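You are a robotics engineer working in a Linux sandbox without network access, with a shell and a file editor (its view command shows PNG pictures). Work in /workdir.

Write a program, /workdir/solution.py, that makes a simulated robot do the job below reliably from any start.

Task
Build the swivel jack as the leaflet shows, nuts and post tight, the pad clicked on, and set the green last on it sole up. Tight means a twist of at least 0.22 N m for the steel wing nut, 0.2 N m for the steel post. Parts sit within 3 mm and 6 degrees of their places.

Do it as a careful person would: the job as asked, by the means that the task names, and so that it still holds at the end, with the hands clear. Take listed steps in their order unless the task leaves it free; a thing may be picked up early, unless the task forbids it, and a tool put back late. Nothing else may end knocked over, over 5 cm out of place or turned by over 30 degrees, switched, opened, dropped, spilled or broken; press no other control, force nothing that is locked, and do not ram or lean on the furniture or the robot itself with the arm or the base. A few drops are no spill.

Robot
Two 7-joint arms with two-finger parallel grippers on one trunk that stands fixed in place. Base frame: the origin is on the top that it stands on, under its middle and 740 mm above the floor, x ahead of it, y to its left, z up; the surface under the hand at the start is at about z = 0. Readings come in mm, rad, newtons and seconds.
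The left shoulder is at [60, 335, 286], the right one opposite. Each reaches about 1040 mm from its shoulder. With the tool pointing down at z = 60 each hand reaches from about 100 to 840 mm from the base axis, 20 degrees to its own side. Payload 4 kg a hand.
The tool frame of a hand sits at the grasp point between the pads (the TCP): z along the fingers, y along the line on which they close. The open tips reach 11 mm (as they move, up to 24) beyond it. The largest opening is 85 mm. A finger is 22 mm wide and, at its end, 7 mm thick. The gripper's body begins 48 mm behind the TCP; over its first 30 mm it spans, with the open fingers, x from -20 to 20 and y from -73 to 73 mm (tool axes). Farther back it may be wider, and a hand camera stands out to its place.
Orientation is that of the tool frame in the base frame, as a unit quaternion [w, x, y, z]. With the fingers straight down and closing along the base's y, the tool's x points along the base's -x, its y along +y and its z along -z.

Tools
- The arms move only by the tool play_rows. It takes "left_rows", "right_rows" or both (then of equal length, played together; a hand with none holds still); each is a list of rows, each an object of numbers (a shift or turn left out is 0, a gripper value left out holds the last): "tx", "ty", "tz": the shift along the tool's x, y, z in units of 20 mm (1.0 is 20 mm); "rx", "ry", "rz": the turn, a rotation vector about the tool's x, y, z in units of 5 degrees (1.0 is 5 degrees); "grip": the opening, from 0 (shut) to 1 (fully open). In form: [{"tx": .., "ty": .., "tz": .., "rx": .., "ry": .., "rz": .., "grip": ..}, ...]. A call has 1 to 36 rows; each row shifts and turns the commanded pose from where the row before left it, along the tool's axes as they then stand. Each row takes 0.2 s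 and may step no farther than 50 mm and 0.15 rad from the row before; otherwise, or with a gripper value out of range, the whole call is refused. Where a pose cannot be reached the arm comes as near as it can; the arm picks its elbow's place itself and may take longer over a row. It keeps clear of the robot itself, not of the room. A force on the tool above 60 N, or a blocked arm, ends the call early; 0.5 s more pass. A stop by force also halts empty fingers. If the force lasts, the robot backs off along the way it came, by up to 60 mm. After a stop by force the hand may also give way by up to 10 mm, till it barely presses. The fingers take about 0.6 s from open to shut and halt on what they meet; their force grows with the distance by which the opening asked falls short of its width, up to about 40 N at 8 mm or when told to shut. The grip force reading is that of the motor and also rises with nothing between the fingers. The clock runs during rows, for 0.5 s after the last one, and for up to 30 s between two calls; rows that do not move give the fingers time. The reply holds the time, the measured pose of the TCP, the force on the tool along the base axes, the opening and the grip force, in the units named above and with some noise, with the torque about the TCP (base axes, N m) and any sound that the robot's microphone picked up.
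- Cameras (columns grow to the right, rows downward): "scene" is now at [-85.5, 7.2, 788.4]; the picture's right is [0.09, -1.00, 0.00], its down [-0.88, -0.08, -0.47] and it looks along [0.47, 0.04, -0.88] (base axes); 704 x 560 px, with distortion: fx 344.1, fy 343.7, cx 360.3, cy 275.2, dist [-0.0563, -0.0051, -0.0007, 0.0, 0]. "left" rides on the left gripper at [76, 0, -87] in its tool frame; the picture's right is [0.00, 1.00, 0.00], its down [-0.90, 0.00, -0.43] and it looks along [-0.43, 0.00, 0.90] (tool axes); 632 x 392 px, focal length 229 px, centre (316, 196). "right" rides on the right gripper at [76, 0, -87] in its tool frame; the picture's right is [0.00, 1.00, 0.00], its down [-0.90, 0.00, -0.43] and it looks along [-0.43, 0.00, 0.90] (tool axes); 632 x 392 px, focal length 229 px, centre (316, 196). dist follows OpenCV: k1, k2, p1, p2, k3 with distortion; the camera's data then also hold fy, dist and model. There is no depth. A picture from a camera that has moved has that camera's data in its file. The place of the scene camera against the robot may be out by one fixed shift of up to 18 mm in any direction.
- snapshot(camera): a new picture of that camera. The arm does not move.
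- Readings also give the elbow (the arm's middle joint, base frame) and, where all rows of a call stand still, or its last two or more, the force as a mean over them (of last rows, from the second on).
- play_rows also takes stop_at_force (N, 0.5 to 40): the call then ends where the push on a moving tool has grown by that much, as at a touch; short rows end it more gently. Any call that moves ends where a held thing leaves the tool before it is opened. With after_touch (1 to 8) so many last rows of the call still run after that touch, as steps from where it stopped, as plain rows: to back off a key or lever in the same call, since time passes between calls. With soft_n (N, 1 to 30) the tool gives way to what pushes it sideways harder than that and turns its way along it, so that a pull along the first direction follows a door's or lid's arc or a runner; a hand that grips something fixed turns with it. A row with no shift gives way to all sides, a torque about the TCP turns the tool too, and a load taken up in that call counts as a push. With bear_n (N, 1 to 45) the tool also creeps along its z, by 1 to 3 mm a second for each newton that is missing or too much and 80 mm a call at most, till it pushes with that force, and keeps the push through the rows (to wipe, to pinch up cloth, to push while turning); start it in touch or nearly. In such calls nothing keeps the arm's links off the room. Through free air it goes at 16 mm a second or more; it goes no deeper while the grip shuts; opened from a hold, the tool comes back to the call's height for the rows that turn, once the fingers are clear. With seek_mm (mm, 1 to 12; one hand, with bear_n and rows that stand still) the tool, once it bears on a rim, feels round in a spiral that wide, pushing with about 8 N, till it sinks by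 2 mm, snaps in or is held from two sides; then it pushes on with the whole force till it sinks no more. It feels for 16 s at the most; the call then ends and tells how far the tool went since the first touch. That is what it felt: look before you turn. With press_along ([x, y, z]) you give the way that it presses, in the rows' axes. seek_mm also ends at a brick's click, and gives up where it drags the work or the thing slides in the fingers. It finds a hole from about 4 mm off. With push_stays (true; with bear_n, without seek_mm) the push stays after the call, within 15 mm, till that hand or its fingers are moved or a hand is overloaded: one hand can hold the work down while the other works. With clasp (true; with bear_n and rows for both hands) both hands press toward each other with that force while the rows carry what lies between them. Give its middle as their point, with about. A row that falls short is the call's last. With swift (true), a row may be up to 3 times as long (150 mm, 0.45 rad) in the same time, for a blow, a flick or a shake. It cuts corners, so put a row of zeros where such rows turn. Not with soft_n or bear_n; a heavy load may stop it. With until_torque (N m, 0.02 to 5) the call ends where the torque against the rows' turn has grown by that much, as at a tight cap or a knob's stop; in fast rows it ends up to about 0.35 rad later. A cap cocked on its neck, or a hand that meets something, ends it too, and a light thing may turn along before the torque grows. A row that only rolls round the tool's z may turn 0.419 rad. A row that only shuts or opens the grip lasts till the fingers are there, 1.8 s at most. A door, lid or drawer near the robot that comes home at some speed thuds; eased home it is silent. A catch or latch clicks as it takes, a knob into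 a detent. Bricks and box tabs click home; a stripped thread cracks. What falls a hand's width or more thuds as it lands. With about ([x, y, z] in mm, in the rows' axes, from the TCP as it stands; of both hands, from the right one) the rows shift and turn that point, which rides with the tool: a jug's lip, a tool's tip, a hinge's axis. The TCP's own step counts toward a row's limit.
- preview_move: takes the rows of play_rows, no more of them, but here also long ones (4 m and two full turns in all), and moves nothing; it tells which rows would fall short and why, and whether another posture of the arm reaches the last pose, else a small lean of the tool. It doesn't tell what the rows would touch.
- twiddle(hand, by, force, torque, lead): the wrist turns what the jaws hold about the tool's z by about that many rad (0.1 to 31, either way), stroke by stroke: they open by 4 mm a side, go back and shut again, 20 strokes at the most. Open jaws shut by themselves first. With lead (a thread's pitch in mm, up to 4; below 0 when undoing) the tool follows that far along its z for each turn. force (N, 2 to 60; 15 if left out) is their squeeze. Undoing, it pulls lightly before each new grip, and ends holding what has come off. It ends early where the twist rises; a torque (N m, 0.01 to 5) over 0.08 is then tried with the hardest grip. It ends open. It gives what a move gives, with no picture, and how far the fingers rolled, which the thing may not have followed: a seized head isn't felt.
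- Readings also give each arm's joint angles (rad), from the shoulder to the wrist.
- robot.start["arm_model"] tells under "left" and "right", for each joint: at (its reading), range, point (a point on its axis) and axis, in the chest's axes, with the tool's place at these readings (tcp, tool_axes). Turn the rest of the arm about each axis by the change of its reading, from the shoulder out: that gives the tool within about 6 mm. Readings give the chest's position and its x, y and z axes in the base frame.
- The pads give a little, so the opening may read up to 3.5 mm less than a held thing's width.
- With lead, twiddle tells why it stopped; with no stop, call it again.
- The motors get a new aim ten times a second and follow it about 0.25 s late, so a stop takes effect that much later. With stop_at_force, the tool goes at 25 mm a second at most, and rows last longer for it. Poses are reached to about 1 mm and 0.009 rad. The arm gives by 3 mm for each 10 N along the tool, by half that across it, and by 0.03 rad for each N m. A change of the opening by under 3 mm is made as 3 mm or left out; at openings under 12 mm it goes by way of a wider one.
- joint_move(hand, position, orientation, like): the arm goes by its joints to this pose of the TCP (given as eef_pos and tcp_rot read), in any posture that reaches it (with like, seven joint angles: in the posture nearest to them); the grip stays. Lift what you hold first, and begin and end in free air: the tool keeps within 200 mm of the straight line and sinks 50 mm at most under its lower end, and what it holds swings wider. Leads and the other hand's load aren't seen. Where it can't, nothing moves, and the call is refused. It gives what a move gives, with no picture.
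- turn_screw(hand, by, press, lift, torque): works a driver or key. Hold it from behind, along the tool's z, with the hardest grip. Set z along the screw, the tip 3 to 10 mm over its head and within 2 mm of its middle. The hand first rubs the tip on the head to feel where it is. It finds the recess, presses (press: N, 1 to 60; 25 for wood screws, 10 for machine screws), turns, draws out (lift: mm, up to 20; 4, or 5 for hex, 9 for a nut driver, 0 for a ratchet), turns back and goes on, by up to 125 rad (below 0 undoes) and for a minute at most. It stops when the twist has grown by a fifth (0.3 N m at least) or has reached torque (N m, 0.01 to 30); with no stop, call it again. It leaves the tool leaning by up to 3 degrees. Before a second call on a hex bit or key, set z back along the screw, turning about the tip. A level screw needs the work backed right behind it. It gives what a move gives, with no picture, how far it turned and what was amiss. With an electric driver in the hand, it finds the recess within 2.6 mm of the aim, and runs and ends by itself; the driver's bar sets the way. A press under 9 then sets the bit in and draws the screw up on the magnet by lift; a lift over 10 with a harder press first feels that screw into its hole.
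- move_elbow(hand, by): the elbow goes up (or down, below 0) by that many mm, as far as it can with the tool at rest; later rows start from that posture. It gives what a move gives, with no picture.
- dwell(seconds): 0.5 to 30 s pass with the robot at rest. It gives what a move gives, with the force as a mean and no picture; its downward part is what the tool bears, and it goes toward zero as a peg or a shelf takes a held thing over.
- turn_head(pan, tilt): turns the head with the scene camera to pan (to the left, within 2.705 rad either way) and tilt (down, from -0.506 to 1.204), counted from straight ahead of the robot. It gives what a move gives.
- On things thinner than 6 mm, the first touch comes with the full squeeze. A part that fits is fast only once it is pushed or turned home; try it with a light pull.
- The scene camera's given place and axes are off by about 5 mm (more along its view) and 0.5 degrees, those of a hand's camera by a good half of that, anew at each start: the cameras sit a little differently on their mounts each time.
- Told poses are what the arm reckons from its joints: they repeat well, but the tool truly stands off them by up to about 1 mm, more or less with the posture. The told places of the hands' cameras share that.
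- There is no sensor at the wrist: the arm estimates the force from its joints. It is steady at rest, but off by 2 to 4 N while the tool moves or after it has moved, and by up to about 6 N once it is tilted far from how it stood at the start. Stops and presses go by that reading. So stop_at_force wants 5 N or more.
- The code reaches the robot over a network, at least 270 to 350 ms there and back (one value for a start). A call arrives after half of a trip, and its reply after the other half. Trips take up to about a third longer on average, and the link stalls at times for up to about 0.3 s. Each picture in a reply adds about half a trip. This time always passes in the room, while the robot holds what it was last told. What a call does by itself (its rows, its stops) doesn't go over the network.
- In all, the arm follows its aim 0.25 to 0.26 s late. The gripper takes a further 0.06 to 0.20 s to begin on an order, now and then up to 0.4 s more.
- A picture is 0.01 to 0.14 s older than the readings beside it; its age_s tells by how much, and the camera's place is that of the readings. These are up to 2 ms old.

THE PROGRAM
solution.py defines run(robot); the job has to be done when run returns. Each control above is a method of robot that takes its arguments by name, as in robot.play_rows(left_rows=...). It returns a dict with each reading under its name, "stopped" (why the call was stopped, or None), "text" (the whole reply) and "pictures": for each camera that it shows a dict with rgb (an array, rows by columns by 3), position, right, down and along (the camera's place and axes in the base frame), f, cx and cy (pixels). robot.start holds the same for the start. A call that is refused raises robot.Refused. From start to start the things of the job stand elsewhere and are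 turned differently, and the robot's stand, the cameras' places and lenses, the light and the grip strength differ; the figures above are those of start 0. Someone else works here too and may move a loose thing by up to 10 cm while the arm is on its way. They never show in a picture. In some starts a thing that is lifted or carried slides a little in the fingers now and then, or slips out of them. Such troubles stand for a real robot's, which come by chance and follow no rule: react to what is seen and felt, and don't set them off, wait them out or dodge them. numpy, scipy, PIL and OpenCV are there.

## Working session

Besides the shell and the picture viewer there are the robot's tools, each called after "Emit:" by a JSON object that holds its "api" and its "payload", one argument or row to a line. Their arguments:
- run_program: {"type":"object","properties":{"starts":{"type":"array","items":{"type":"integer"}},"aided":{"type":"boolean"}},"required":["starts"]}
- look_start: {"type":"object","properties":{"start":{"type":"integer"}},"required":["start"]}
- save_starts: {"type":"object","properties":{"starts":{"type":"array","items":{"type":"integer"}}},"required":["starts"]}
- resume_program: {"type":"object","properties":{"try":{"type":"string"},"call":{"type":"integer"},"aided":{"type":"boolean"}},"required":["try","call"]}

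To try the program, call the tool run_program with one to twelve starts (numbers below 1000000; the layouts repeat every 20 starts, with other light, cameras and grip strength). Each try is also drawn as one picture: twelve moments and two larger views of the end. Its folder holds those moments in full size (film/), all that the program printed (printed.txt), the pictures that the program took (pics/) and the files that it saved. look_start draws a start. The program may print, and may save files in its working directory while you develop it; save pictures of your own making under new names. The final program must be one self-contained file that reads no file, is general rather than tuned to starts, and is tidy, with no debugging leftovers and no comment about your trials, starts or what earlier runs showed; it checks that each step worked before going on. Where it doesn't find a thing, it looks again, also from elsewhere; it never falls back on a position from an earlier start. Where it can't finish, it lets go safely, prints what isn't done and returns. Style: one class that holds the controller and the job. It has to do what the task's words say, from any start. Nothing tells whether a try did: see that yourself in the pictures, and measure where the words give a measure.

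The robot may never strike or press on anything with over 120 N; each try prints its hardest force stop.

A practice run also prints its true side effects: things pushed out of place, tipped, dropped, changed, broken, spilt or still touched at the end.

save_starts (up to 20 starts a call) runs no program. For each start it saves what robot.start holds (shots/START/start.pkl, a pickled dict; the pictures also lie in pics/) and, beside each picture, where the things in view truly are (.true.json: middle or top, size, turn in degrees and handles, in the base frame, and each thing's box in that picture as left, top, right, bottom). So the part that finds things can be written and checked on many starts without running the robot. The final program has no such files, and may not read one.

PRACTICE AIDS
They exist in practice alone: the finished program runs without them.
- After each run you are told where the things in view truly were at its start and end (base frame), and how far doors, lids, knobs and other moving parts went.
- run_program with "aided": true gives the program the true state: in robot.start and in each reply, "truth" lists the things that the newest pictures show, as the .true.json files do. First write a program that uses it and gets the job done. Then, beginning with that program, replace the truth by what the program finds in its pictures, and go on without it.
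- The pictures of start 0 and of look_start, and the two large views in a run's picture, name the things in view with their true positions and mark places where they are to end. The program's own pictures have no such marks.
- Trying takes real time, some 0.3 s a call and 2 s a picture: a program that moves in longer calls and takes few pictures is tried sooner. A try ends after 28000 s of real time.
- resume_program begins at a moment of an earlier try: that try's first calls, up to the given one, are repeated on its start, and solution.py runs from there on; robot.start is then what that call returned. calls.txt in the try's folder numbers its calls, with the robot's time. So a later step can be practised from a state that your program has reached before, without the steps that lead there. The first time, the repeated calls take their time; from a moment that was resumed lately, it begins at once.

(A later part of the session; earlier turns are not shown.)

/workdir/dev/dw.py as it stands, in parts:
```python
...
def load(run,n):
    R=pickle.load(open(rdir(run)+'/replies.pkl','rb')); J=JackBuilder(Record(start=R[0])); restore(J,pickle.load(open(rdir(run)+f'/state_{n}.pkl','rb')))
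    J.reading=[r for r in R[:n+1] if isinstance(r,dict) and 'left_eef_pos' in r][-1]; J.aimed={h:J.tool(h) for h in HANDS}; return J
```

```bash
cd /workdir && sed -n 1,215p src/g_class.py
```

```text
class JackBuilder:
    """The controller for both arms, and the job. A step that cannot be done raises RuntimeError."""

    def __init__(self, robot):
        self.robot, self.reading = robot, robot.start
        self.mount = {camera: np.eye(4) for camera in (*HANDS, "scene")}
        self.wood = {}
        self.fixtures = [(TRUNK, np.eye(4))]
        self.bed, self.things = None, []
        self.held = dict.fromkeys(HANDS)
        self.aimed = {hand: self.tool(hand) for hand in HANDS}
        self.lost = {name: [] for name in KINDS}
        self.shunned, self.empty, self.snapped = [], [], False

    # ------------------------------------------------------------ readings and moves

    def tool(self, hand):
        turn = Rotation.from_quat(np.roll(self.reading[hand + "_tcp_rot"], -1))
        return pose(self.reading[hand + "_eef_pos"], turn.as_matrix())

    def width(self, hand):
        return self.reading[hand + "_gripper_width"]

    def force(self, hand):
        return np.array(self.reading[hand + "_wrist_force"])

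    def call(self, control, **arguments):
        """Runs a control of the robot; returns why it was stopped or refused, if it was."""
        try:
            self.reading = getattr(self.robot, control)(**arguments)
        except self.robot.Refused as refusal:
            return f"refused: {refusal}"
        if "hand" in arguments:
            self.aimed[arguments["hand"]] = self.tool(arguments["hand"])
        self.snapped |= "snap" in str(self.reading.get("heard"))
        return self.reading["stopped"]

    def follow(self, hand, way, opening=None, **options):
        """Moves the tool through the poses and keeps track of the commanded one, on which rows build."""
        for first in range(0, len(way), 36):
            leg = [self.aimed[hand], *way[first:first + 36]]
            rows = rows_through(leg)
            if opening is not None:
                rows[0]["grip"] = float(np.clip(opening / FULLY_OPEN, 0, 1))
            stopped = self.call("play_rows", **{hand + "_rows": rows}, **options)
            stopped = stopped or "out of reach" in self.reading["text"] and "out of reach"
            now = self.tool(hand)
            if stopped and "on the row's line" in stopped:
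                self.aimed[hand] = min((T for A, B in zip(leg, leg[1:]) for T in between(A, B, 0.2, 0.5)),
                                       key=lambda T: sum(gap(T, now)))
            elif "bear_n" in options and not stopped:
                drawn = now if "seek_mm" in options else leg[-1]
                self.aimed[hand] = shifted(drawn, ((now - drawn)[2, 3] - GIVE * self.force(hand)[2]) * UP)
            elif stopped or max(gap(leg[-1], now)) > 25:
                self.aimed[hand] = now
            else:
                free = not options and max(gap(leg[0], leg[-1])) > 8
                self.aimed[hand] = part_way(leg[-1], now, 0.4 * free)
            if stopped:
                if "left the tool" in stopped:
                    self.holding(hand)
                return stopped
        return None

    def glide(self, hand, goal, step=20.0, **options):
        return self.follow(hand, between(self.aimed[hand], goal, step), **options)

    def rise(self, hand, by, step=20.0):
        return self.glide(hand, shifted(self.aimed[hand], by * UP), step)

    def set_opening(self, hand, width):
        self.follow(hand, [self.aimed[hand]], width)

    def obstacles(self, *but):
        return self.fixtures + [(thing.shape, thing.T) for thing in self.things
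                                if thing.hand is None and not any(thing is other for other in but)]

    def room(self, hand, T, enough):
        """The clearance of the hand, with what it holds, if it stood at T."""
        others, thing, other = self.obstacles(), self.held[hand], partner(hand)
        others.append((hand_shape(self.width(other)), self.tool(other)))
        if self.held[other]:
            others.append((self.held[other].shape, self.tool(other) @ self.held[other].in_hand))
        least = clearance(hand_shape(self.width(hand)), T, others, enough)
        return min(least, clearance(thing.shape, T @ thing.in_hand, others, enough)) if thing else least

    def routes(self, hand, goal):
        """Clear ways to the goal, the lowest first."""
        start, heavy = self.aimed[hand], self.held[hand] and self.held[hand].shape.radius > 100
        at_ends = min(self.room(hand, T, 30) for T in (start, goal))
        at_ends = min(at_ends - 1, 0.7 * at_ends)
        heights = 0, *max(start[2, 3], goal[2, 3]) + np.array([0, 35, 70, 120, 180, 250])
        for erect, height, detour in product((True, False), heights, (0, 130)):
            way = course(hand, start, goal, height, detour, (25.0, 5.0) if heavy else (45.0, 8.0), erect)
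            if all(strain_at(hand, T) < np.inf and self.room(hand, T, 21) >= min(20, at_ends + min(
                    np.linalg.norm((T - end)[:2, 3]) for end in (start, goal)) / 8) for T in way[1:]):
                yield way

    def in_reach(self, hand, way):
        """Whether the arm, from its present posture, follows the whole way."""
        stride = -(-len(way) // 36)
        rows = rows_through([*way[:-1:stride], way[-1]])
        try:
            return "every row is in reach" in self.robot.preview_move(**{hand + "_rows": rows})["text"]
        except self.robot.Refused:
            return False

    def go(self, hand, goal, then=(), opening=None):
        for way in islice(self.routes(hand, goal), 3):
            if self.in_reach(hand, [*way, goal, *then]):
                return not self.follow(hand, way[1:] or way, opening) and self.arrive(hand, goal)
        return False

    def arrive(self, hand, goal):
        """Makes up for what the rows of a long way have fallen short of the goal."""
        if 4 < max(gap(self.tool(hand), goal)) < 15:
            self.aimed[hand] = self.tool(hand)
            self.glide(hand, goal)
        return max(gap(self.tool(hand), goal)) < 5

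    def travel(self, hand, goal, then=(), opening=None):
        """Goes through free air to the goal, in a posture that also reaches the poses `then`."""
        self.untwist(hand, 2.3)
        self.raise_elbow(hand)
        return (self.go(hand, goal, then, opening) or self.unroll(hand) and self.go(hand, goal, then, opening)
                or self.untwist(hand, 1.4) and self.go(hand, goal, then, opening))

    def unroll(self, hand):
        """Turns a wrist that is near the end of its roll back toward the middle."""
        roll = self.reading[hand + "_joint angles"][6] * (1 if hand == "left" else -1)
        way = rolled(self.aimed[hand], -75 * np.sign(roll), 15)
        return abs(roll) > 2.2 and all(self.room(hand, T, 11) > 10 for T in way) and not self.follow(hand, way)

    def raise_elbow(self, hand, beyond=80):
        """Lifts an elbow that has swung far to the side."""
        way = unit(wrist_of(self.tool(hand)) - SHOULDERS[hand])
        elbow = self.reading[hand + "_elbow"] - SHOULDERS[hand]
        out = elbow - elbow @ way * way
        sunk = np.linalg.norm(out) * np.hypot(*way[:2]) - out[2]
        if sunk > beyond:
            self.call("move_elbow", hand=hand, by=min(float(sunk), 400.0))

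    def untwist(self, hand, beyond):
        """Brings an arm whose shoulder or wrist is wound up beyond that angle back into its plain posture.

        The joints are moved where the upper arm is nearly upright and the wrist nearly straight.
        """
        joints = self.reading[hand + "_joint angles"]
        if max(abs(joints[0]), abs(joints[2]), abs(joints[4]) + 0.7 * (joints[5] < 0)) < beyond:
            return False
        T = parked(hand, 550, 330, -42)
        if not any(self.go(hand, S) for S in (T, *(parked(hand, aside=aside) for aside in (48, 20, -5)))):
            return False
        joints, strain = postures(hand, T)
        return not self.call("joint_move", hand=hand, position=T[:3, 3].tolist(), like=joints[strain.argmin()].tolist(),
                             orientation=np.roll(Rotation.from_matrix(T[:3, :3]).as_quat(), 1).tolist())

    def park(self, hand):
        if gap(self.tool(hand), parked(hand))[0] > 30 and self.travel(hand, parked(hand)):
            if self.untwist(hand, 1.8):
                self.go(hand, parked(hand))
            self.raise_elbow(hand, 10)

    def make_way(self, hand):
        self.park(partner(hand))

    # ------------------------------------------------------------ looking

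    def view_of(self, camera, picture):
        rgb, centre = np.ascontiguousarray(picture["rgb"]), np.array([picture["cx"], picture["cy"]]) - 0.5
        axes = np.column_stack([picture["right"], picture["down"], picture["along"]])
        told = pose(picture["position"], Rotation.from_matrix(axes).as_matrix())
        if "dist" in picture:
            lens = np.array([[picture["f"], 0, centre[0]], [0, picture["f"], centre[1]], [0, 0, 1]])
            rgb = cv2.undistort(rgb, lens, np.array(picture["dist"], float))
        view = Record(told=told, T=told @ self.mount[camera], f=picture["f"], centre=centre, chroma=chroma(rgb),
                      tones=cv2.GaussianBlur(np.sqrt(rgb.astype(np.float32) / 255), (0, 0), 0.6), promise=0.0)
        fingers = np.zeros(rgb.shape[:2], np.uint8)
        if camera in HANDS:
            paint(fingers, hand_shape(self.width(camera)).in_view, self.tool(camera), view, value=1)
        view.free = cv2.dilate(fingers, np.ones((5, 5), np.uint8)) == 0
        view.plates = view.bare = np.zeros_like(view.free)
        if camera not in self.wood:
            self.wood[camera] = wood_tint(view)
        view.colours = colours_of(view.chroma - self.wood[camera])
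        return view

    def look(self, camera):
        return self.view_of(camera, self.robot.snapshot(camera=camera)["pictures"][camera])

    def look_at(self, hand, point, yaws=None, distance=270.0, leans=FROM_ABOVE):
        """A view of the point from one of these sides, or None if the hand gets to none."""
        now = yaw_between(pointing_down(0), self.tool(hand))
        options = []
        for (i, yaw), (k, lean) in product(enumerate(yaws or now + np.array([0, 30, -30, 60, -60, 100, -100, 180])),
                                           enumerate(leans)):
            T = viewing(point, yaw, lean, distance)
            awkward = 9 * (abs(winding(hand, T)) > 155) + max(0, -60 - wrist_of(T)[0]) / 10
            options.append((strain_at(hand, T) + 0.3 * i + 0.3 * k + awkward, T))
        options = [T for cost, T in sorted(options, key=lambda option: option[0])
                   if cost < np.inf and self.room(hand, T, 25) >= 25]
        for T in options[:3]:
            if self.travel(hand, T, opening=None if self.held[hand] else FULLY_OPEN):
                return self.look(hand)
        return None

    def pinpoint(self, hand, shape, T, view, others):
        """The shape's pose near T in this view, and the camera's own share in it.

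        That share turns with the hand, so a second view after a quarter turn tells it from the true place.
        """
        start, first, slack = self.aimed[hand], self.tool(hand), (2, 2, 0.01, 0.01, 0.01, 0.01)
        T = fit(shape, T, [view], slack, (4, 3, 2, 2), others())
        sides = [twisted(start, 0, turn * UP, T[:3, 3]) for turn in (90, -90)]
        if not any(self.go(hand, side) for side in sorted(sides, key=lambda side: abs(winding(hand, side)))):
```

```bash
cd /workdir && sed -n 215,330p src/g_class.py; grep -n "^#62[0-9] \|^#640 " runs/043_start161/log.txt | cut -c1-330; ls runs/043_start161 | head; grep -c REFUSED runs/043_start161/log.txt; grep -l REFUSED runs/0[34]*/log.txt
```

```text
        if not any(self.go(hand, side) for side in sorted(sides, key=lambda side: abs(winding(hand, side)))):
            return T, np.zeros(3)
        second = fit(shape, T, [self.look(hand)], slack, (4, 3, 2, 2), others())
        turn = spin(yaw_between(first, self.tool(hand)))[:2, :2]
        share = np.r_[np.linalg.solve(np.eye(2) - turn, (T - second)[:2, 3]), 0]
        self.go(hand, start)
        return T, share * (np.linalg.norm(share) < 3.5)

    def floor_under(self, points, margin=0.0, sunk=False):
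        """The height of the bench, the board or whatever else bears at each point. The swivel arm has room under it."""
        level = np.zeros(len(points))
        plates = [(thing.shape, thing.T) for thing in self.built() if thing.name in PLATES]
        for shape, T in plates + self.fixtures[1:3 if sunk else 4]:
            piece = shape.solids[0]
            local = apply(inverse(T), points) * (1, 1, 0) + piece.corners.mean(0) * UP
            under = (points[:, 2] < T[2, 3]) & (shape is KINDS["swivel arm"])
            bears = (distance_to(piece, local) < margin) & ~under
            level = np.maximum(level, bears * (T[2, 3] + piece.corners[:, 2].max()))
        return level

    def settled(self, shape, T, spread=1.0):
        """T lowered or raised until the shape, or that share of its spread, rests on what is under it."""
        middle = apply(T, shape.middle)
        points = middle + (apply(T, shape.skin) - middle) * (spread, spread, 1)
        in_holder = shape is KINDS["brass pin"] and tilt_of(T) < 10
        return shifted(T, (self.floor_under(points, -2.5, in_holder) - points[:, 2]).max() * UP)

    def likeness(self, shape, T, views, others):
        """How well colour and edges in the views speak for the shape at T, from 0 to 1."""
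        colour = [colour_match(shape, T, view, evidence_of(view, shape.colour, others), 1)[0] for view in views]
        return np.mean(colour) * edge_support(shape, T, views, others) if views else 0.0

    def showing(self, shape, T, views, others, count=3):
        """The nearest of the views that show most of the shape."""
        points = apply(T, shape.skin[::7])
        scored = [(np.linalg.norm(view.T[:3, 3] - T[:3, 3]) / share ** 2, view) for view in views
                  for share in [unhidden(view, points, others).mean()] if share > 0.45]
        return [view for _, view in sorted(scored, key=lambda pair: pair[0])[:count]]

    def measure(self, shape, T, views, others, thorough=False):
        """The likeness and the pose of a loose part near T: flat on its floor, or else leaning."""
        flat, others = T, in_the_way(shape, T, views, others)
        for reaches in ((6, 4), (3, 2, 2)):
            flat = self.settled(shape, self.levelled(shape, flat))
            flat = fit(shape, flat, views, (9, 9, 0.1, 0.1, 0.1, 20), reaches, others)
        found = [((0.9 if tumbled(shape, flat) else 1.1) * self.likeness(shape, flat, views, others), flat)]
        if len(views) > 1 or shape.radius > 50:
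            starts = [T]
            if thorough:
                body, leans = apply(flat, shape.body), np.array([28, 58]) * min(1, 50 / shape.radius)
                starts += [self.settled(shape, twisted(flat, 0, spin(way)[:3, 0] * lean, body))
                           for way in range(0, 360, 90) for lean in leans]
            for start in starts:
                leaning = fit(shape, start, views, (9, 9, 6, 20, 20, 20), (7, 5, 4, 3, 2, 2), others)
                resting, level = self.settled(shape, leaning), self.levelled(shape, leaning)
                turned_over = shape.twin and gap(level, flat)[1] > 60
                if gap(resting, leaning)[0] < 3.5 and gap(level, leaning)[1] > 4 and not turned_over:
                    found.append((self.likeness(shape, leaning, views, others), resting))
        return max(found, key=lambda pair: pair[0])

    @staticmethod
    def levelled(shape, T):
        """T tipped into the nearest way in which the shape rests on a flat floor."""
        own = [pose(turn=rest)[2, :3] for rest in (*shape.rests, shape.twin or UPRIGHT)] + [-UP] * shape.reversible
        ups = [T[:3, :3] @ up for up in own]
        if not shape.period:
            ups = [up[2] * T[:3, 2] + abs(up[0]) * unit(UP - T[2, 2] * T[:3, 2]) for up in own]
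        elif shape.period == 180:
            ups += [T[:3, :3] @ (up * (-1, -1, 1)) for up in own]
        return twisted(T, 0, tip_over(max(ups, key=lambda up: up[2]), UP), apply(T, shape.middle))

    def guesses(self, shape, view, evidence, pixel):
        """The likeliest poses of the shape over a patch of its colour, for each way in which it may rest."""
        best, raised = [], self.floor_under(on_level(view, [pixel], 70))[0]
        for rest in shape.rests:
            span, found = shape.period if rest in (UPRIGHT, UPSIDE_DOWN) else 180 if shape.reversible else 360, []
            for yaw, z in product(range(0, max(span, 1), 20 if shape.radius < 40 else 10), {0, raised * (raised > 40)}):
                T = spin(yaw) @ pose(z * UP, rest)
                for _ in range(2):
                    centre = apply(T, shape.body)
                    T = self.settled(shape, shifted(T, on_level(view, pixel, centre[2]) - centre), 0.4)
                centre = apply(T, shape.body)
                at, depth = project(view, centre)
                score, shift = colour_match(shape, T, view, evidence, int(min(shape.radius, 30) * view.f / depth))
                found.append((score, shifted(T, on_level(view, at + shift, centre[2]) - centre)))
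            found.sort(key=lambda pair: -pair[0])
            best += [(score - 0.1 * k, T) for k, (score, T) in enumerate(found[:2]) if score > 0.3]
        return [T for score, T in best if score > max(score for score, _ in best) - 0.2]

    def candidates(self, names, views, others):
        """Likely poses of parts of one colour, best first, as (likeness in one view, name, pose)."""
        patches, tried, found = [], [], []
        for view in views:
            evidence = evidence_of(view, KINDS[names[0]].colour, others)
            for pixel, area in blobs(view, evidence):
                at = on_level(view, pixel, 20)
                if 50 < area < 30000 and (np.abs(at[:2] - (300, 110)) < (360, 640)).all():
                    patches.append((np.linalg.norm(at - view.T[:3, 3]) / area ** 0.25, at, area, pixel, view, evidence))
        for _, at, area, pixel, view, evidence in sorted(patches, key=lambda patch: patch[0]):
            if sum(np.linalg.norm(at - earlier) < 25 for earlier in tried) < 2:
                tried.append(at)
                for name in dict.fromkeys(names):
                    shape = KINDS[name]
                    for T in self.guesses(shape, view, evidence, pixel) if 0.1 < area / shape.radius ** 2 < 7 else ():
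                        T = fit(shape, T, [view], (9, 9, 0.1, 0.1, 0.1, 20), (5, 3, 2))
                        score = colour_match(shape, T, view, evidence, 1)[0] * edge_support(shape, T, [view], others)
                        found.append((score * (0.5 if tumbled(shape, T) else 1), name, T))
        return sorted(found, key=lambda entry: -entry[0])

    def bar(self, shape, at, strictness):
        """The likeness that a part needs to count as seen there.

        Shadows on the bed and the print on the board's tag look like steel, and a spot that felt empty is suspect.
        """
        local = apply(inverse(self.bed.T), at)[:2]
        deceptive = (np.abs(local) < (125, 70)).all() or shape.radius < 35 and (np.abs(local - TAG) < (62, 16)).all()
618:#620 t1345 c0 move_elbow hand=right by=400.0 p[-48.0, -362.6, 111.0] F[-1.1, -0.7, 1.1] M[0.09, -0.33, -0.05] w85.2 g0.1 q[0.9, -0.6, -2.7, 2.3, -0.0, 1.0, -2.7] 
619:#622 t1351 c0  right_rows=23 p[-48.3, -423.9, 152.5] F[-0.3, -1.4, 0.5] M[0.17, -0.11, 0.06] w85.2 g0.1 q[1.4, -0.2, -2.6, 2.4, 0.2, 0.9, -2.6] 
620:#623 c0 pic128
621:#625 t1361 c0  right_rows=36 p[428.4, -744.1, 329.8] F[-1.8, -0.4, 0.6] M[0.1, -0.35, 0.08] w85.2 g0.0 q[2.7, -0.3, -2.5, 1.6, -0.3, 0.8, 0.3] 
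622:#626 t1362 c0  right_rows=2 p[427.5, -744.3, 330.8] F[1.0, -0.4, -0.9] M[0.01, 0.08, -0.13] w85.2 g0.1 q[2.7, -0.2, -2.6, 1.9, -0.5, 0.4, 0.5] 
624:#629 t1371 c0  right_rows=36 p[-51.9, -472.9, 330.4] F[-1.8, 0.0, -0.1] M[0.13, -0.29, -0.02] w85.2 g0.1 q[1.9, 0.3, -2.4, 2.0, 0.2, 1.5, -2.9] 
633:#640 t1399 c0  right_rows=21 p[428.6, -742.8, 331.0] F[-1.1, -1.0, -0.7] M[0.08, -0.31, 0.06] w85.2 g0.1 q[2.8, -0.2, -2.5, 1.9, -0.5, 0.4, 0.5] 
calls.txt
film
film.png
log.txt
pics
printed.txt
replies.pkl
solution.py
state_110.pkl
state_124.pkl
776
runs/030_start85/log.txt
runs/031_start99/log.txt
runs/036_start45/log.txt
runs/037_start45/log.txt
runs/038_start125/log.txt
runs/039_start40/log.txt
runs/042_start153/log.txt
runs/042_start159/log.txt
runs/043_start161/log.txt
```

```bash
cd /workdir && cat dev/harness.py; cat dev/dw.py
```

```text
# ---- dev harness
import pickle, time, traceback, sys
np.set_printoptions(suppress=True, precision=1, linewidth=220)
def rv(T): return np.r_[T[:3,3],np.degrees(Rotation.from_matrix(T[:3,:3]).as_rotvec())]
class Proxy:
    def __init__(s, robot, base=0):
        s.r=robot; s.pics=0; s.h='left'; s.start=robot.start; s.Refused=robot.Refused; s.n=base; s.rec=[s.strip(robot.start)]; s.f=open('log.txt','w'); s.t=robot.start.get('time_s',0); s.cpu=time.process_time()
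    def strip(s,o): return {k:({c:{a:b for a,b in p.items() if a!='rgb'} for c,p in v.items()} if k=='pictures' else v) for k,v in o.items()}
    def log(s,*a): print(*a,file=s.f,flush=True)
    def __getattr__(s,name):
        def f(**kw):
            cpu=time.process_time()-s.cpu
            try: o=getattr(s.r,name)(**kw)
            except s.Refused as e: s.n+=1; s.log('REFUSED',name,e); s.rec.append(str(e)); raise
            s.rec.append(s.strip(o)); s.cpu=time.process_time()
            s.n+=1; s.rec[-1]['kw']=kw; s.rec[-1]['name']=name
            h=s.h=kw.get('hand') or ('left' if 'left_rows' in kw else 'right' if 'right_rows' in kw else s.h); opt={k:(len(v) if k.endswith('rows') else v) for k,v in kw.items() if k not in('position','orientation','like','press_along')}
            if h+'_eef_pos' in o:
                s.t=o['time_s']; extra=[l for l in o['text'].split('\n') if not l.startswith(('left_','right_','left joints','right joints','time_s','chest','head','truth'))]
                s.log(f"#{s.n} t{s.t:.0f} c{cpu:.0f} {name if name!='play_rows' else ''} {' '.join(f'{k}={v}' for k,v in opt.items())} p{o[h+'_eef_pos']} F{o[h+'_wrist_force']} M{o[h+'_moment']} w{o[h+'_gripper_width']} g{o[h+'_grasp_force']} q{np.round(o[h+'_joint angles'],1).tolist()}",' '.join(extra).replace("the force on the tool changed by as much as was asked; the commanded pose now lies on the row's line, as far along as the tool got","FORCE")[:330])
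            elif name=='snapshot': s.pics+=1; s.log(f'#{s.n} c{cpu:.0f} pic{s.pics}')
            elif 'every row is in' not in o['text']: s.log(f"#{s.n} c{cpu:.1f} {name} {opt}", o['text'][:200].replace('\n',' ') if name!='snapshot' and 'every row is in' not in o['text'] else '')
            return o
        return f
def state_of(J):
    def th(t): return {k:v for k,v in vars(t).items() if k not in('shape','views')}
    return dict(mount=J.mount,wood=J.wood,home=J.fixtures[-1][1],things=[th(t) for t in J.things])
def restore(J,st):
    J.mount,J.wood=st['mount'],st['wood']; J.set_out(shifted(st['home'],2*UP)); J.things=[Record(**t,shape=KINDS.get(t['name'],BED),views=[]) for t in st['things']]; J.bed=J.things[0]
    if J.bed.T[2,3]<13:
        J.move_bed(shifted(J.bed.T,2*UP)); J.mount={k:m@pose((0,0,-2*(k in HANDS))) for k,m in J.mount.items()}
    for t in J.things:
        t.score=getattr(t,'score',1.0)
        if t.hand: J.held[t.hand]=t
def brief(x):
    if isinstance(x,np.ndarray) and x.shape==(4,4): return str(rv(x))
    if isinstance(x,Record):
        if hasattr(x,'name') and hasattr(x,'T'): return f"<{x.name} {rv(x.T)} s{getattr(x,'score',0):.2f}>"
        if hasattr(x,'grip'): return f"<plan {x.hand} c{x.cost:.1f} at{rv(x.at)[:3]} lean{tilt_of(x.grip@pose(turn=(0,180,0))):.0f} slant{tilt_of(x.at@pose(turn=(0,180,0))):.0f} open{x.opening}>"
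        return '.'
    if isinstance(x,(float,np.floating)): return f'{x:.2f}'
    if isinstance(x,(list,tuple)): return '['+' '.join(map(brief,x[:4]))+']'
    return str(x)[:40]
def instrument(J,P):
    def wrap(name):
        g=getattr(J,name)
        def f(*a,**k):
            before={id(t):(t.T,getattr(t,'in_hand',None)) for t in J.things}; bed=J.bed.T if J.bed else None
            ob=getattr(a[1],'on_bed',None) if name=='refit' else None
            if name=='regard': t=J.held[a[0]]; o,os_=t.in_hand,t.seems
            washeld=name=='put_down' and J.held[a[0]]
            r=g(*a,**k); extra=''
            if name=='regard':
                sup,S=J.seeming(a[0],t.seems,a[1],(3,2,2)); mid=t.shape.middle
                P.log(f"    regard {t.name} {'SLID' if t.in_hand is not o else 'still'} {apply(S,mid)-apply(os_,mid)} turn {(os_[:3,:3]@turn_between(os_,S))[1]:.1f} sup {sup:.2f}"); return r
            if name=='note_held':
                t=a[1]; P.log(f"    held {t.name} w{t.width} in_hand {apply(t.in_hand,t.shape.middle)} seems {apply(t.seems,t.shape.middle)-apply(t.in_hand,t.shape.middle)} turn {(t.in_hand[:3,:3]@turn_between(t.in_hand,t.seems))[1]:.1f}"); return r
            if name in('untwist','unroll') and not r: return r
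            if name=='tell_sides' and a[1].T is before[id(a[1])][0]: return r
            if name=='put_down' and not washeld: return r
            if name=='refit_bed': P.log(f"    refit_bed {(J.bed.T-bed)[:3,3]} yaw{yaw_between(bed,J.bed.T):.2f} sup{edge_support(BED,J.bed.T,[a[0]],J.obstacles(J.bed)+J.carried()):.2f} {r}"); return r
            if name=='pinpoint': P.log(f"    pinpoint moved {(r[0]-a[2])[:3,3]} share(tool) {J.tool(a[0])[:3,:3].T@r[1]} sup{edge_support(a[1],r[0],[a[3]],a[4]()):.2f}"); return r
            if name=='lower': P.log(f"    lower h={J.height_over(a[0],a[1]):.1f} of {a[2]} off(tool) {(J.tool(a[0])[:3,:3].T@(J.tool(a[0])-a[1])[:3,3])[:2]}"); return r
            if name=='refit':
                if a[1] is not J.bed: P.log(f"    refit {a[1].name} {(a[1].T-J.bed.T@ob)[:3,3]} sup{edge_support(a[1].shape,a[1].T,[a[0]],J.in_front_of(a[1])):.2f}")
                return r
            if name=='sight_last':
                t=J.held[a[0]]; T=J.tool(a[0])@t.in_hand; tr=[x for x in J.reading.get('truth',[]) if x['name']=='green last']
                P.log(f"    sight_last {r} moved hole {apply(t.in_hand,(LAST_HOLE,0,109))-apply(before[id(t)][1],(LAST_HOLE,0,109))} turn {turn_between(before[id(t)][1],t.in_hand)} centre {apply(T,t.shape.middle)} yaw {heading(T[:3,0]):.1f} tilt {tilt_of(T):.1f} pin {a[1].on.T[:3,3]}",[(x['centre'],x['yaw'],x['tilt']) for x in tr]); return r
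            if name=='seated': extra=''
            if name=='confirm': extra=f"by {a[0].T[:3,3]-before[id(a[0])][0][:3,3]}"
            if name=='spot': extra=' '.join(brief(t) for t in J.things if id(t) not in before)
            if name!='spot' or extra: P.log('   ',name,' '.join(map(brief,a)) if name not in('refit','spot') else '','->',brief(r),extra)
            if name in STEPS: pickle.dump(state_of(J),open(f'state_{P.n}.pkl','wb')); P.log('=====',name,brief(a[0]) if a else '',f'done at call {P.n} t {P.t}')
            return r
        setattr(J,name,f)
    for name in TRACED+STEPS:
        if hasattr(J,name): wrap(name)
LAYOUTS={0: [441, 410], 1: [469, 516], 2: [459, 377], 3: [502, 475], 4: [409, 427], 5: [406, 499], 6: [518, 468], 7: [424, 480], 8: [453, 507], 9: [456, 440], 10: [441, 604], 11: [475, 531], 12: [459, 377], 13: [478, 417], 14: [417, 403], 15: [460, 497], 16: [478, 383], 17: [559, 498], 18: [459, 377], 19: [377, 428]}
def layout(P): return min(LAYOUTS,key=lambda n:sum(np.abs(np.array(LAYOUTS[n])-x['centre'][:2]).sum() for x in P.start.get('truth',[]) if x['name']=='green last'))
STEPS=['survey','fit_part','set_last']
TRACED=['spot','confirm','approach','take','regard','refit','lower','slide_in','seated','untwist','hand_over','screw_on','click_on','start_in','lock_arm','shift','press_wings','unroll','note_held','put_down','set_down','holds_fast','tighten','shun','refit_bed','pinpoint','twist','find_bed_again','perch','rescue','sight_last','ease_on','tell_sides','line_up','press_hub','take_stock','draw_out']
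def run(robot):
    P=Proxy(robot,RESUME[0] if RESUME else 0); J=JackBuilder(P); instrument(J,P)
    try:
        if RESUME: restore(J,pickle.loads(RESUME[1]))
        script(J,P)
    except Exception:
        P.log(traceback.format_exc()); print(traceback.format_exc()[-300:])
    finally:
        pickle.dump(state_of(J),open(f'state_{P.n}.pkl','wb')); pickle.dump(P.rec,open('replies.pkl','wb')); P.log('end',P.n,'cpu',time.process_time())
import sys,glob,json,pickle,time;sys.path.append('/workdir/dev')
import os; os.chdir('/workdir')
_s=''.join(open(_f).read() for _f in sorted(glob.glob('/workdir/src/[a-k]_*.py'))); open('/tmp/all.py','w').write(_s); exec(compile(_s,'/tmp/all.py','exec'))
import cam
np.set_printoptions(suppress=True,precision=2,linewidth=200)
def mkview(p):
    c=cam.load(p); R=np.column_stack([c['right'],c['down'],c['along']]); R=Rotation.from_matrix(R).as_matrix()
    v=Record(name=p,rgb=c['rgb'],T=pose(c['position'],R),f=c['f'],centre=np.array([c['cx']-.5,c['cy']-.5])); v.told=v.T.copy()
    v.tones=cv2.GaussianBlur(np.sqrt(c['rgb'].astype('f4')/255),(0,0),.6)
    free=np.ones(c['rgb'].shape[:2],np.uint8)
    cv2.fillPoly(free,[np.array([[0,392],[0,380],[85,302],[150,285],[212,225],[250,225],[250,270],[228,310],[228,345],[405,345],[405,310],[385,270],[385,225],[430,225],[490,285],[550,300],[632,370],[632,392]])],0)
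    v.free=free>0
    return v
def views(run,cam_): return [mkview(f[:-4]) for f in sorted(glob.glob(f'runs/{run}/pics/*_{cam_}.png'))]
def asc(v): return dict(position=v.T[:3,3],right=v.T[:3,0],down=v.T[:3,1],along=v.T[:3,2],f=v.f,cx=v.centre[0]+.5,cy=v.centre[1]+.5,rgb=v.rgb)
def overlay(v,items,size=300,others=(),pad=1.25,text=None):
    shape,T=items[0]; px,_=project(v,apply(T,shape.corners)); c=(px.min(0)+px.max(0))/2; S=size/(min(700,np.ptp(px,axis=0).max()*pad)+6)
    M=np.array([[S,0,size/2-S*c[0]],[0,S,size/2-S*c[1]]]); im=cv2.warpAffine(v.rgb[:,:,::-1],M,(size,size),flags=cv2.INTER_CUBIC)
    for shape,T in items:
        for p in project(v,apply(T,shape.points[visible_edges(shape,T,v,others)]))[0]:
            q=(p*S+M[:,2]); cv2.circle(im,tuple((q*16).astype(int)),12,(255,0,255),-1,cv2.LINE_AA,4)
    cv2.putText(im,text or getattr(v,'name','').split('/')[-1],(2,10),0,.35,(0,255,255),1)
    return im
def sheet(ims,cols,out='view/a.png'):
    h=max(i.shape[0] for i in ims); w=max(i.shape[1] for i in ims); M=np.zeros((-(-len(ims)//cols)*h,cols*w,3),'u1')
    for k,i in enumerate(ims): M[k//cols*h:k//cols*h+i.shape[0],k%cols*w:k%cols*w+i.shape[1]]=i
    cv2.imwrite(out,M)
def rv(T): return np.r_[T[:3,3],np.degrees(Rotation.from_matrix(T[:3,:3]).as_rotvec())]
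def truth(n):
    T={}
    for f in glob.glob(f'shots/{n%20}/pics/*.true.json'):
        for x in json.load(open(f))['things']: T[(x['name'],tuple(x['centre']))]=x
    return list(T.values())
def truebed(n):
    p=[t for t in truth(n) if t['name']=='brass last pin'][0]['centre']; return pose((p[0]-186.9,p[1]+189.9,14),(0,0,-90))
def near(V,P,n,dmax=300):
    out=[(np.linalg.norm(v.T[:3,3]-P),i) for i,v in enumerate(V) if unhidden(v,P+box((-12,12),(-12,12),(0,)),()).all()]
    return [V[i] for d,i in sorted(out)[:n] if d<dmax]
exec(open('/workdir/dev/harness.py').read())
NAMES={'spindle foot':'spindle foot','steel washer':'washer','index block':'index block','brass bearing ring':'bearing ring','swivel arm':'swivel arm','black collar':'collar','brass last pin':'brass pin','red index pin':'index pin','long toe sleeve':'sleeve','yellow spacer':'spacer','toe saddle':'saddle','green last':'last','steel wing nut':'wing nut','steel post':'post','rubber toe pad':'pad'}
def rdir(run): return glob.glob(f'/workdir/runs/{run}*')[0] if '_start' not in run else '/workdir/runs/'+run
def replay(run,call=None):
    """controller in the saved state at or before `call`, and all views of the run by call number"""
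    d=rdir(run); R=pickle.load(open(d+'/replies.pkl','rb')); J=JackBuilder(Record(start=R[0]))
    ns=sorted(int(f.split('_')[-1][:-4]) for f in glob.glob(d+'/state_*.pkl')); base=ns[-1]-len(R)+1
    n=ns[0] if call is None else max([k for k in ns if k<=call] or ns[:1]); restore(J,pickle.load(open(f'{d}/state_{n}.pkl','rb')))
    snaps=[i for i,r in enumerate(R) if isinstance(r,dict) and i and r.get('name','snapshot' if r.get('pictures') else '')=='snapshot']
    files=sorted(glob.glob(d+'/pics/*.png'),key=lambda f:int(f.split('/')[-1].split('_')[0]))[-len(snaps):] if snaps else []; V={}
    for i,r in enumerate(R):
        if isinstance(r,dict) and 'left_eef_pos' in r: J.reading=r
        if i in snaps:
            f=files[snaps.index(i)]; h=f.split('_')[-1][:-4]; c=dict(r['pictures'][h]); c['rgb']=cam.load(f[:-4])['rgb']; v=J.view_of(h,c); v.rgb=c['rgb']; v.name=f'#{i+base} {h}'; v.hand=h; v.tool=J.tool(h) if h in HANDS else None; v.reading=J.reading; V[i+base]=v
    return J,V
def compare(J,n):
    out=[]
    for t in truth(n):
        if t['name'] not in NAMES: continue
        c=[(np.linalg.norm(apply(x.T,x.shape.middle)-t['centre']),x) for x in J.things if x.name==NAMES[t['name']]]
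        if not c: out.append(f"{t['name']} MISSING {t['centre']}"); continue
        d,x=min(c,key=lambda a:a[0]); tl=tilt_of(x.T)
        if d>2.5 or abs(tl-t['tilt'])>5 or x.score<.25: out.append(f"{x.name} d{d:.1f} tilt {tl:.0f}/{t['tilt']} s{x.score:.2f}")
    return out
def load(run,n):
    R=pickle.load(open(rdir(run)+'/replies.pkl','rb')); J=JackBuilder(Record(start=R[0])); restore(J,pickle.load(open(rdir(run)+f'/state_{n}.pkl','rb')))
    J.reading=[r for r in R[:n+1] if isinstance(r,dict) and 'left_eef_pos' in r][-1]; J.aimed={h:J.tool(h) for h in HANDS}; return J
```

```bash
cd /workdir && cat > /tmp/jm.py <<'E'
import pickle,glob,numpy as np
np.set_printoptions(suppress=True,precision=1,linewidth=200)
for d in sorted(glob.glob('runs/0[34]*/replies.pkl')):
    R=pickle.load(open(d,'rb')); last=None; k=0
    for i,r in enumerate(R):
        if isinstance(r,str) and 'way there' in r:
            k+=1
            if k<=2:
                h='left' if abs(last['left_eef_pos'][1]-744)<10 and abs(last['left_eef_pos'][0]-428)<10 else 'right' if abs(last['right_eef_pos'][1]+744)<10 else ('left' if 'left_rows' in last.get('kw',{}) else 'right')
                print(d[5:17],i,'REF',h,np.array(last[h+'_eef_pos']),np.array(last[h+'_joint angles']))
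        elif isinstance(r,dict):
            if r.get('name')=='joint_move':
                h=r['kw']['hand']; print(d[5:17],i,'ok ',h,np.array(last[h+'_eef_pos']),np.array(last[h+'_joint angles']),'->',np.array(r[h+'_joint angles']))
            if 'left_eef_pos' in r: last=r
E
python3 /tmp/jm.py > /tmp/jm.txt; wc -l /tmp/jm.txt; grep REF /tmp/jm.txt; grep ok /tmp/jm.txt | tail -32; sed -n 330,400p src/g_class.py
```

```text
217 /tmp/jm.txt
030_start85/ 53 REF left [445.  475.8 289.9] [-2.7 -0.8 -1.5  1.6 -0.8  1.6  0.8]
031_start99/ 65 REF left [446.2 474.6 291.8] [-2.7 -0.5 -1.9  1.6 -0.5  1.4  0.6]
036_start45/ 70 REF left [444.4 475.6 290.8] [-2.8 -0.4 -2.1  1.6 -0.4  1.4  0.4]
037_start45/ 70 REF left [445.4 474.7 291.7] [-2.9 -0.4 -2.1  1.6 -0.4  1.4  0.4]
038_start125 65 REF left [445.2 474.9 289.9] [-2.7 -0.8 -1.5  1.6 -0.7  1.6  0.8]
042_start153 194 REF left [430.2 743.7 332.1] [ 0.2  0.5  1.6  1.9  2.  -0.8 -2.1]
042_start159 60 REF left [444.1 475.3 290. ] [-2.7 -0.6 -1.8  1.6 -0.6  1.5  0.6]
043_start161 627 REF right [ 427.5 -744.3  330.8] [ 2.7 -0.2 -2.6  1.9 -0.5  0.4  0.5]
043_start161 635 REF right [ 428.  -744.1  330.4] [ 2.7 -0.2 -2.6  1.9 -0.4  0.4  0.4]
043_start161 215 ok  left [445.6 475.7 289.9] [-2.8 -0.4 -2.1  1.6 -0.4  1.4  0.5] -> [-0.9  0.2  0.   1.9 -0.   0.4  0.1]
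043_start161 227 ok  right [ 427.8 -744.5  329.4] [ 1.2 -0.5  1.6  1.9  1.2  0.7 -1. ] -> [-0.8  0.2  0.   1.9 -0.1  0.4  0.1]
043_start161 351 ok  left [427.8 744.2 328.4] [-1.3  0.2 -0.6  1.9  0.3  0.4 -0.3] -> [-0.8  0.2  0.   1.9 -0.   0.4  0. ]
043_start161 391 ok  left [446.3 475.6 289.2] [-2.8 -0.4 -2.1  1.6 -0.4  1.4  0.4] -> [-0.9  0.2 -0.   1.9 -0.   0.4  0. ]
043_start161 478 ok  right [ 428.7 -743.6  329.9] [-1.8  0.5 -1.3  1.9  1.1  0.6 -0.9] -> [-0.9  0.2 -0.   1.9 -0.   0.4  0. ]
043_start161 493 ok  right [ 427.8 -743.1  330.5] [-1.8  0.4 -1.3  1.9  1.   0.6 -0.8] -> [-0.8  0.2  0.   1.9 -0.   0.4  0. ]
043_start161 522 ok  right [ 429.8 -743.1  331.1] [-1.8  0.5 -1.4  1.8  1.1  0.7 -0.9] -> [-0.9  0.2 -0.   1.9 -0.   0.4  0. ]
043_start161 547 ok  left [333.2 641.3 289.9] [-0.1  0.4  1.1  1.6 -0.4  1.4  0.4] -> [-0.8  0.2  0.   1.9 -0.   0.4  0.1]
043_start161 1209 ok  left [427.4 744.1 329.3] [ 1.3 -0.3  1.9  1.9  0.8  0.5 -0.6] -> [-0.8  0.2  0.   1.9 -0.   0.4  0. ]
043_start161 2218 ok  left [428.2 743.9 330.2] [ 1.3 -0.3  2.   1.9  0.7  0.5 -0.6] -> [-0.8  0.2  0.   1.9 -0.   0.4  0.1]
043_start161 2524 ok  left [469.4 298.7 290.7] [ 0.   0.3 -0.   1.6  0.   1.3  0. ] -> [-0.8  0.2  0.1  1.9 -0.1  0.4  0.1]
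043_start161 2841 ok  left [427.8 744.5 329.4] [ 1.3 -0.3  2.   1.9  0.6  0.4 -0.5] -> [-0.8  0.2  0.   1.9 -0.1  0.4  0.1]
043_start161 2896 ok  left [427.  744.7 328.9] [-1.3  0.2 -0.6  1.9  0.3  0.4 -0.3] -> [-0.8  0.2  0.   1.9 -0.   0.4  0. ]
043_start161 3291 ok  left [445.9 475.5 289.9] [-2.8 -0.4 -2.1  1.6 -0.4  1.4  0.4] -> [-0.8  0.2  0.   1.9 -0.   0.4  0. ]
043_start161 3789 ok  left [445.9 475.2 290.4] [-2.8 -0.4 -2.1  1.6 -0.4  1.4  0.4] -> [-0.9  0.2 -0.   1.9 -0.   0.4  0. ]
043_start161 3907 ok  left [429.9 743.  329.1] [-0.8  0.2  0.1  1.9 -0.   0.4  0. ] -> [-0.8  0.2  0.1  1.9 -0.1  0.4  0.1]
043_start163 90 ok  right [ 429.8 -743.2  329.9] [ 1.3 -0.4  1.9  1.9  0.9  0.5 -0.7] -> [-0.8  0.2  0.   1.9 -0.   0.4  0.1]
043_start163 256 ok  left [427.8 743.  330.4] [ 1.3 -0.3  2.   1.9  0.7  0.5 -0.6] -> [-0.8  0.2  0.1  1.9 -0.1  0.4  0.1]
043_start163 285 ok  right [ 444.4 -474.7  290. ] [-2.8 -0.5 -2.   1.6 -0.4  1.4  0.5] -> [-0.8  0.2  0.   1.9 -0.   0.4  0.1]
043_start163 497 ok  left [428.  743.2 330.1] [ 1.3 -0.3  1.9  1.9  0.8  0.5 -0.7] -> [-0.8  0.2  0.   1.9 -0.   0.4  0. ]
043_start163 531 ok  right [ 428.5 -743.6  330.9] [ 1.2 -0.4  1.8  1.9  1.   0.6 -0.8] -> [-0.8  0.2  0.1  1.9 -0.1  0.4  0.1]
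043_start163 640 ok  left [426.8 744.5 330.7] [ 1.2 -0.4  1.8  1.9  0.9  0.5 -0.8] -> [-0.8  0.2  0.   1.9 -0.   0.4  0.1]
043_start163 738 ok  left [427.5 745.1 328.5] [ 1.3 -0.3  2.   1.9  0.7  0.4 -0.6] -> [-0.8  0.2  0.1  1.9 -0.1  0.4  0.1]
043_start164 57 ok  left [428.4 743.5 330.2] [-1.8  0.6 -1.5  1.9  1.3  0.8 -1. ] -> [-0.9  0.2 -0.   1.9  0.   0.4  0. ]
043_start164 296 ok  right [ 427.5 -743.9  331. ] [-1.8  0.7 -1.7  1.9  1.4  1.  -1.1] -> [-0.9  0.2 -0.   1.9 -0.   0.4  0. ]
043_start164 508 ok  left [427.7 745.  328.4] [ 1.3 -0.3  1.9  1.9  0.8  0.5 -0.7] -> [-0.8  0.2  0.   1.9 -0.1  0.4  0.1]
043_start164 551 ok  left [428.  745.  329.2] [ 1.3 -0.3  1.9  1.9  0.8  0.5 -0.6] -> [-0.8  0.2  0.   1.9 -0.   0.4  0. ]
043_start164 581 ok  left [427.2 745.  329.3] [-1.8  0.4 -1.2  1.9  0.9  0.6 -0.8] -> [-0.9  0.2  0.   1.9 -0.   0.4  0.1]
043_start164 608 ok  right [ 428.5 -744.3  329.4] [-1.8  0.6 -1.6  1.9  1.3  0.9 -1. ] -> [-0.9  0.2 -0.   1.9 -0.   0.4  0. ]
043_start164 617 ok  right [ 429.2 -743.6  330.9] [-1.3  0.2 -0.5  1.9  0.3  0.4 -0.3] -> [-0.8  0.2  0.   1.9 -0.   0.4  0. ]
043_start164 734 ok  left [427.7 743.6 329.6] [-1.8  0.7 -1.6  1.9  1.3  0.9 -1. ] -> [-0.8  0.2  0.   1.9 -0.   0.4  0. ]
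043_start164 887 ok  right [ 429.1 -743.3  329.1] [-1.8  0.7 -1.6  1.8  1.3  0.9 -1. ] -> [-0.9  0.2 -0.1  1.9  0.   0.4  0. ]
        deceptive = (np.abs(local) < (125, 70)).all() or shape.radius < 35 and (np.abs(local - TAG) < (62, 16)).all()
        misses = sum(np.linalg.norm(at - spot) < 25 for spot in self.empty)
        return strictness * (shape.least + 0.1 * (shape.colour == GREY and deceptive)) + 0.06 * misses

    def spot(self, names, views, strictness=1.0):
        """Adds the named parts to the known things wherever the views show them."""
        for colour in (GREEN, TEAL, RED, GOLD, GREY):
            wanted, others, patches = [name for name in names if KINDS[name].colour == colour], self.obstacles(), []
            for score, name, T in self.candidates(wanted, views, others) if wanted else ():
                shape, at = KINDS[name], apply(T, KINDS[name].middle)
                rivals = [patch for patch in patches if np.linalg.norm(patch.at - at) < 20 + shape.radius / 3]
                seen = self.showing(shape, T, views, others) if score > shape.least / 3 else []
                if seen and len(rivals) < 4 and not any(patch.score > max(0.4, 1.5 * score) for patch in rivals):
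                    score, T = self.measure(shape, T, seen, others)
                    patches.append(Record(name=name, shape=shape, T=T, at=at, views=seen, score=score))
            for patch in sorted(patches, key=lambda patch: -patch.score):
                taken = any(distance_to(piece, apply(inverse(thing.T), patch.at)) < 5 for thing in self.things
                            if thing.hand is None and not thing.built for piece in thing.shape.solids)
                if patch.name in wanted and patch.score > patch.shape.least / 3 and not taken:
                    if patch.score < 0.35:
                        patch.score, patch.T = self.measure(patch.shape, patch.T, patch.views, others, True)
                    if patch.score > self.bar(patch.shape, patch.at, strictness):
                        wanted.remove(patch.name)
                        self.things = [thing for thing in self.things if thing.name != patch.name or thing.score]
                        self.things.append(Record(**vars(patch), hand=None, built=False))

    def built(self):
        return [thing for thing in self.things if thing.built]

    def missing(self):
        known = [thing.name for thing in self.things if thing.score]
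        return [name for name in KINDS for _ in range(1 + (name in PAIRS) - known.count(name))]

    def find_bed(self, view):
        """The bed's pose from the patch of its size and colour, or None."""
        evidence, found = evidence_of(view, GREY, ()), [(0.12, None)]
        for pixel, area in blobs(view, evidence):
            if 15000 < area < 70000:
                middle = on_level(view, pixel, BED_LEVEL + 10) - 10 * UP
                turns = [shifted(spin(yaw), middle) for yaw in range(0, 180, 10)]
                T = max(turns, key=lambda T: colour_match(BED, T, view, evidence)[0])
                for end in (0, 180):
                    T = fit(BED, T @ spin(end), [view], (30, 30, 0.1, 0.1, 0.1, 10), (12, 8, 5, 3, 2))
                    label = project(view, apply(T, [(x, -58, 10) for x in range(50, 112, 4)]))[0]
                    shine = cv2.remap(view.tones, *label.T[:, None].astype(np.float32), cv2.INTER_LINEAR).mean()
                    found.append((self.likeness(BED, T, [view], ()) + 0.2 * (shine - 0.7), T))
        return max(found, key=lambda pair: pair[0])[1]

    def set_out(self, T):
        """Lays out the bed and what stands around it."""
        self.bed = Record(name="bed", shape=BED, T=T, score=1.0, hand=None, built=True)
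        self.things = [self.bed]
        board = pose(T[:3, 3] + (BOARD_TOP - BED_LEVEL) * UP, (0, 0, heading(T[:3, 0])))
        self.fixtures = [(TRUNK, np.eye(4))] + [(shape, board) for shape in (BOARD, RACK, HOLDER, LEAFLET, FLANNEL)]
```

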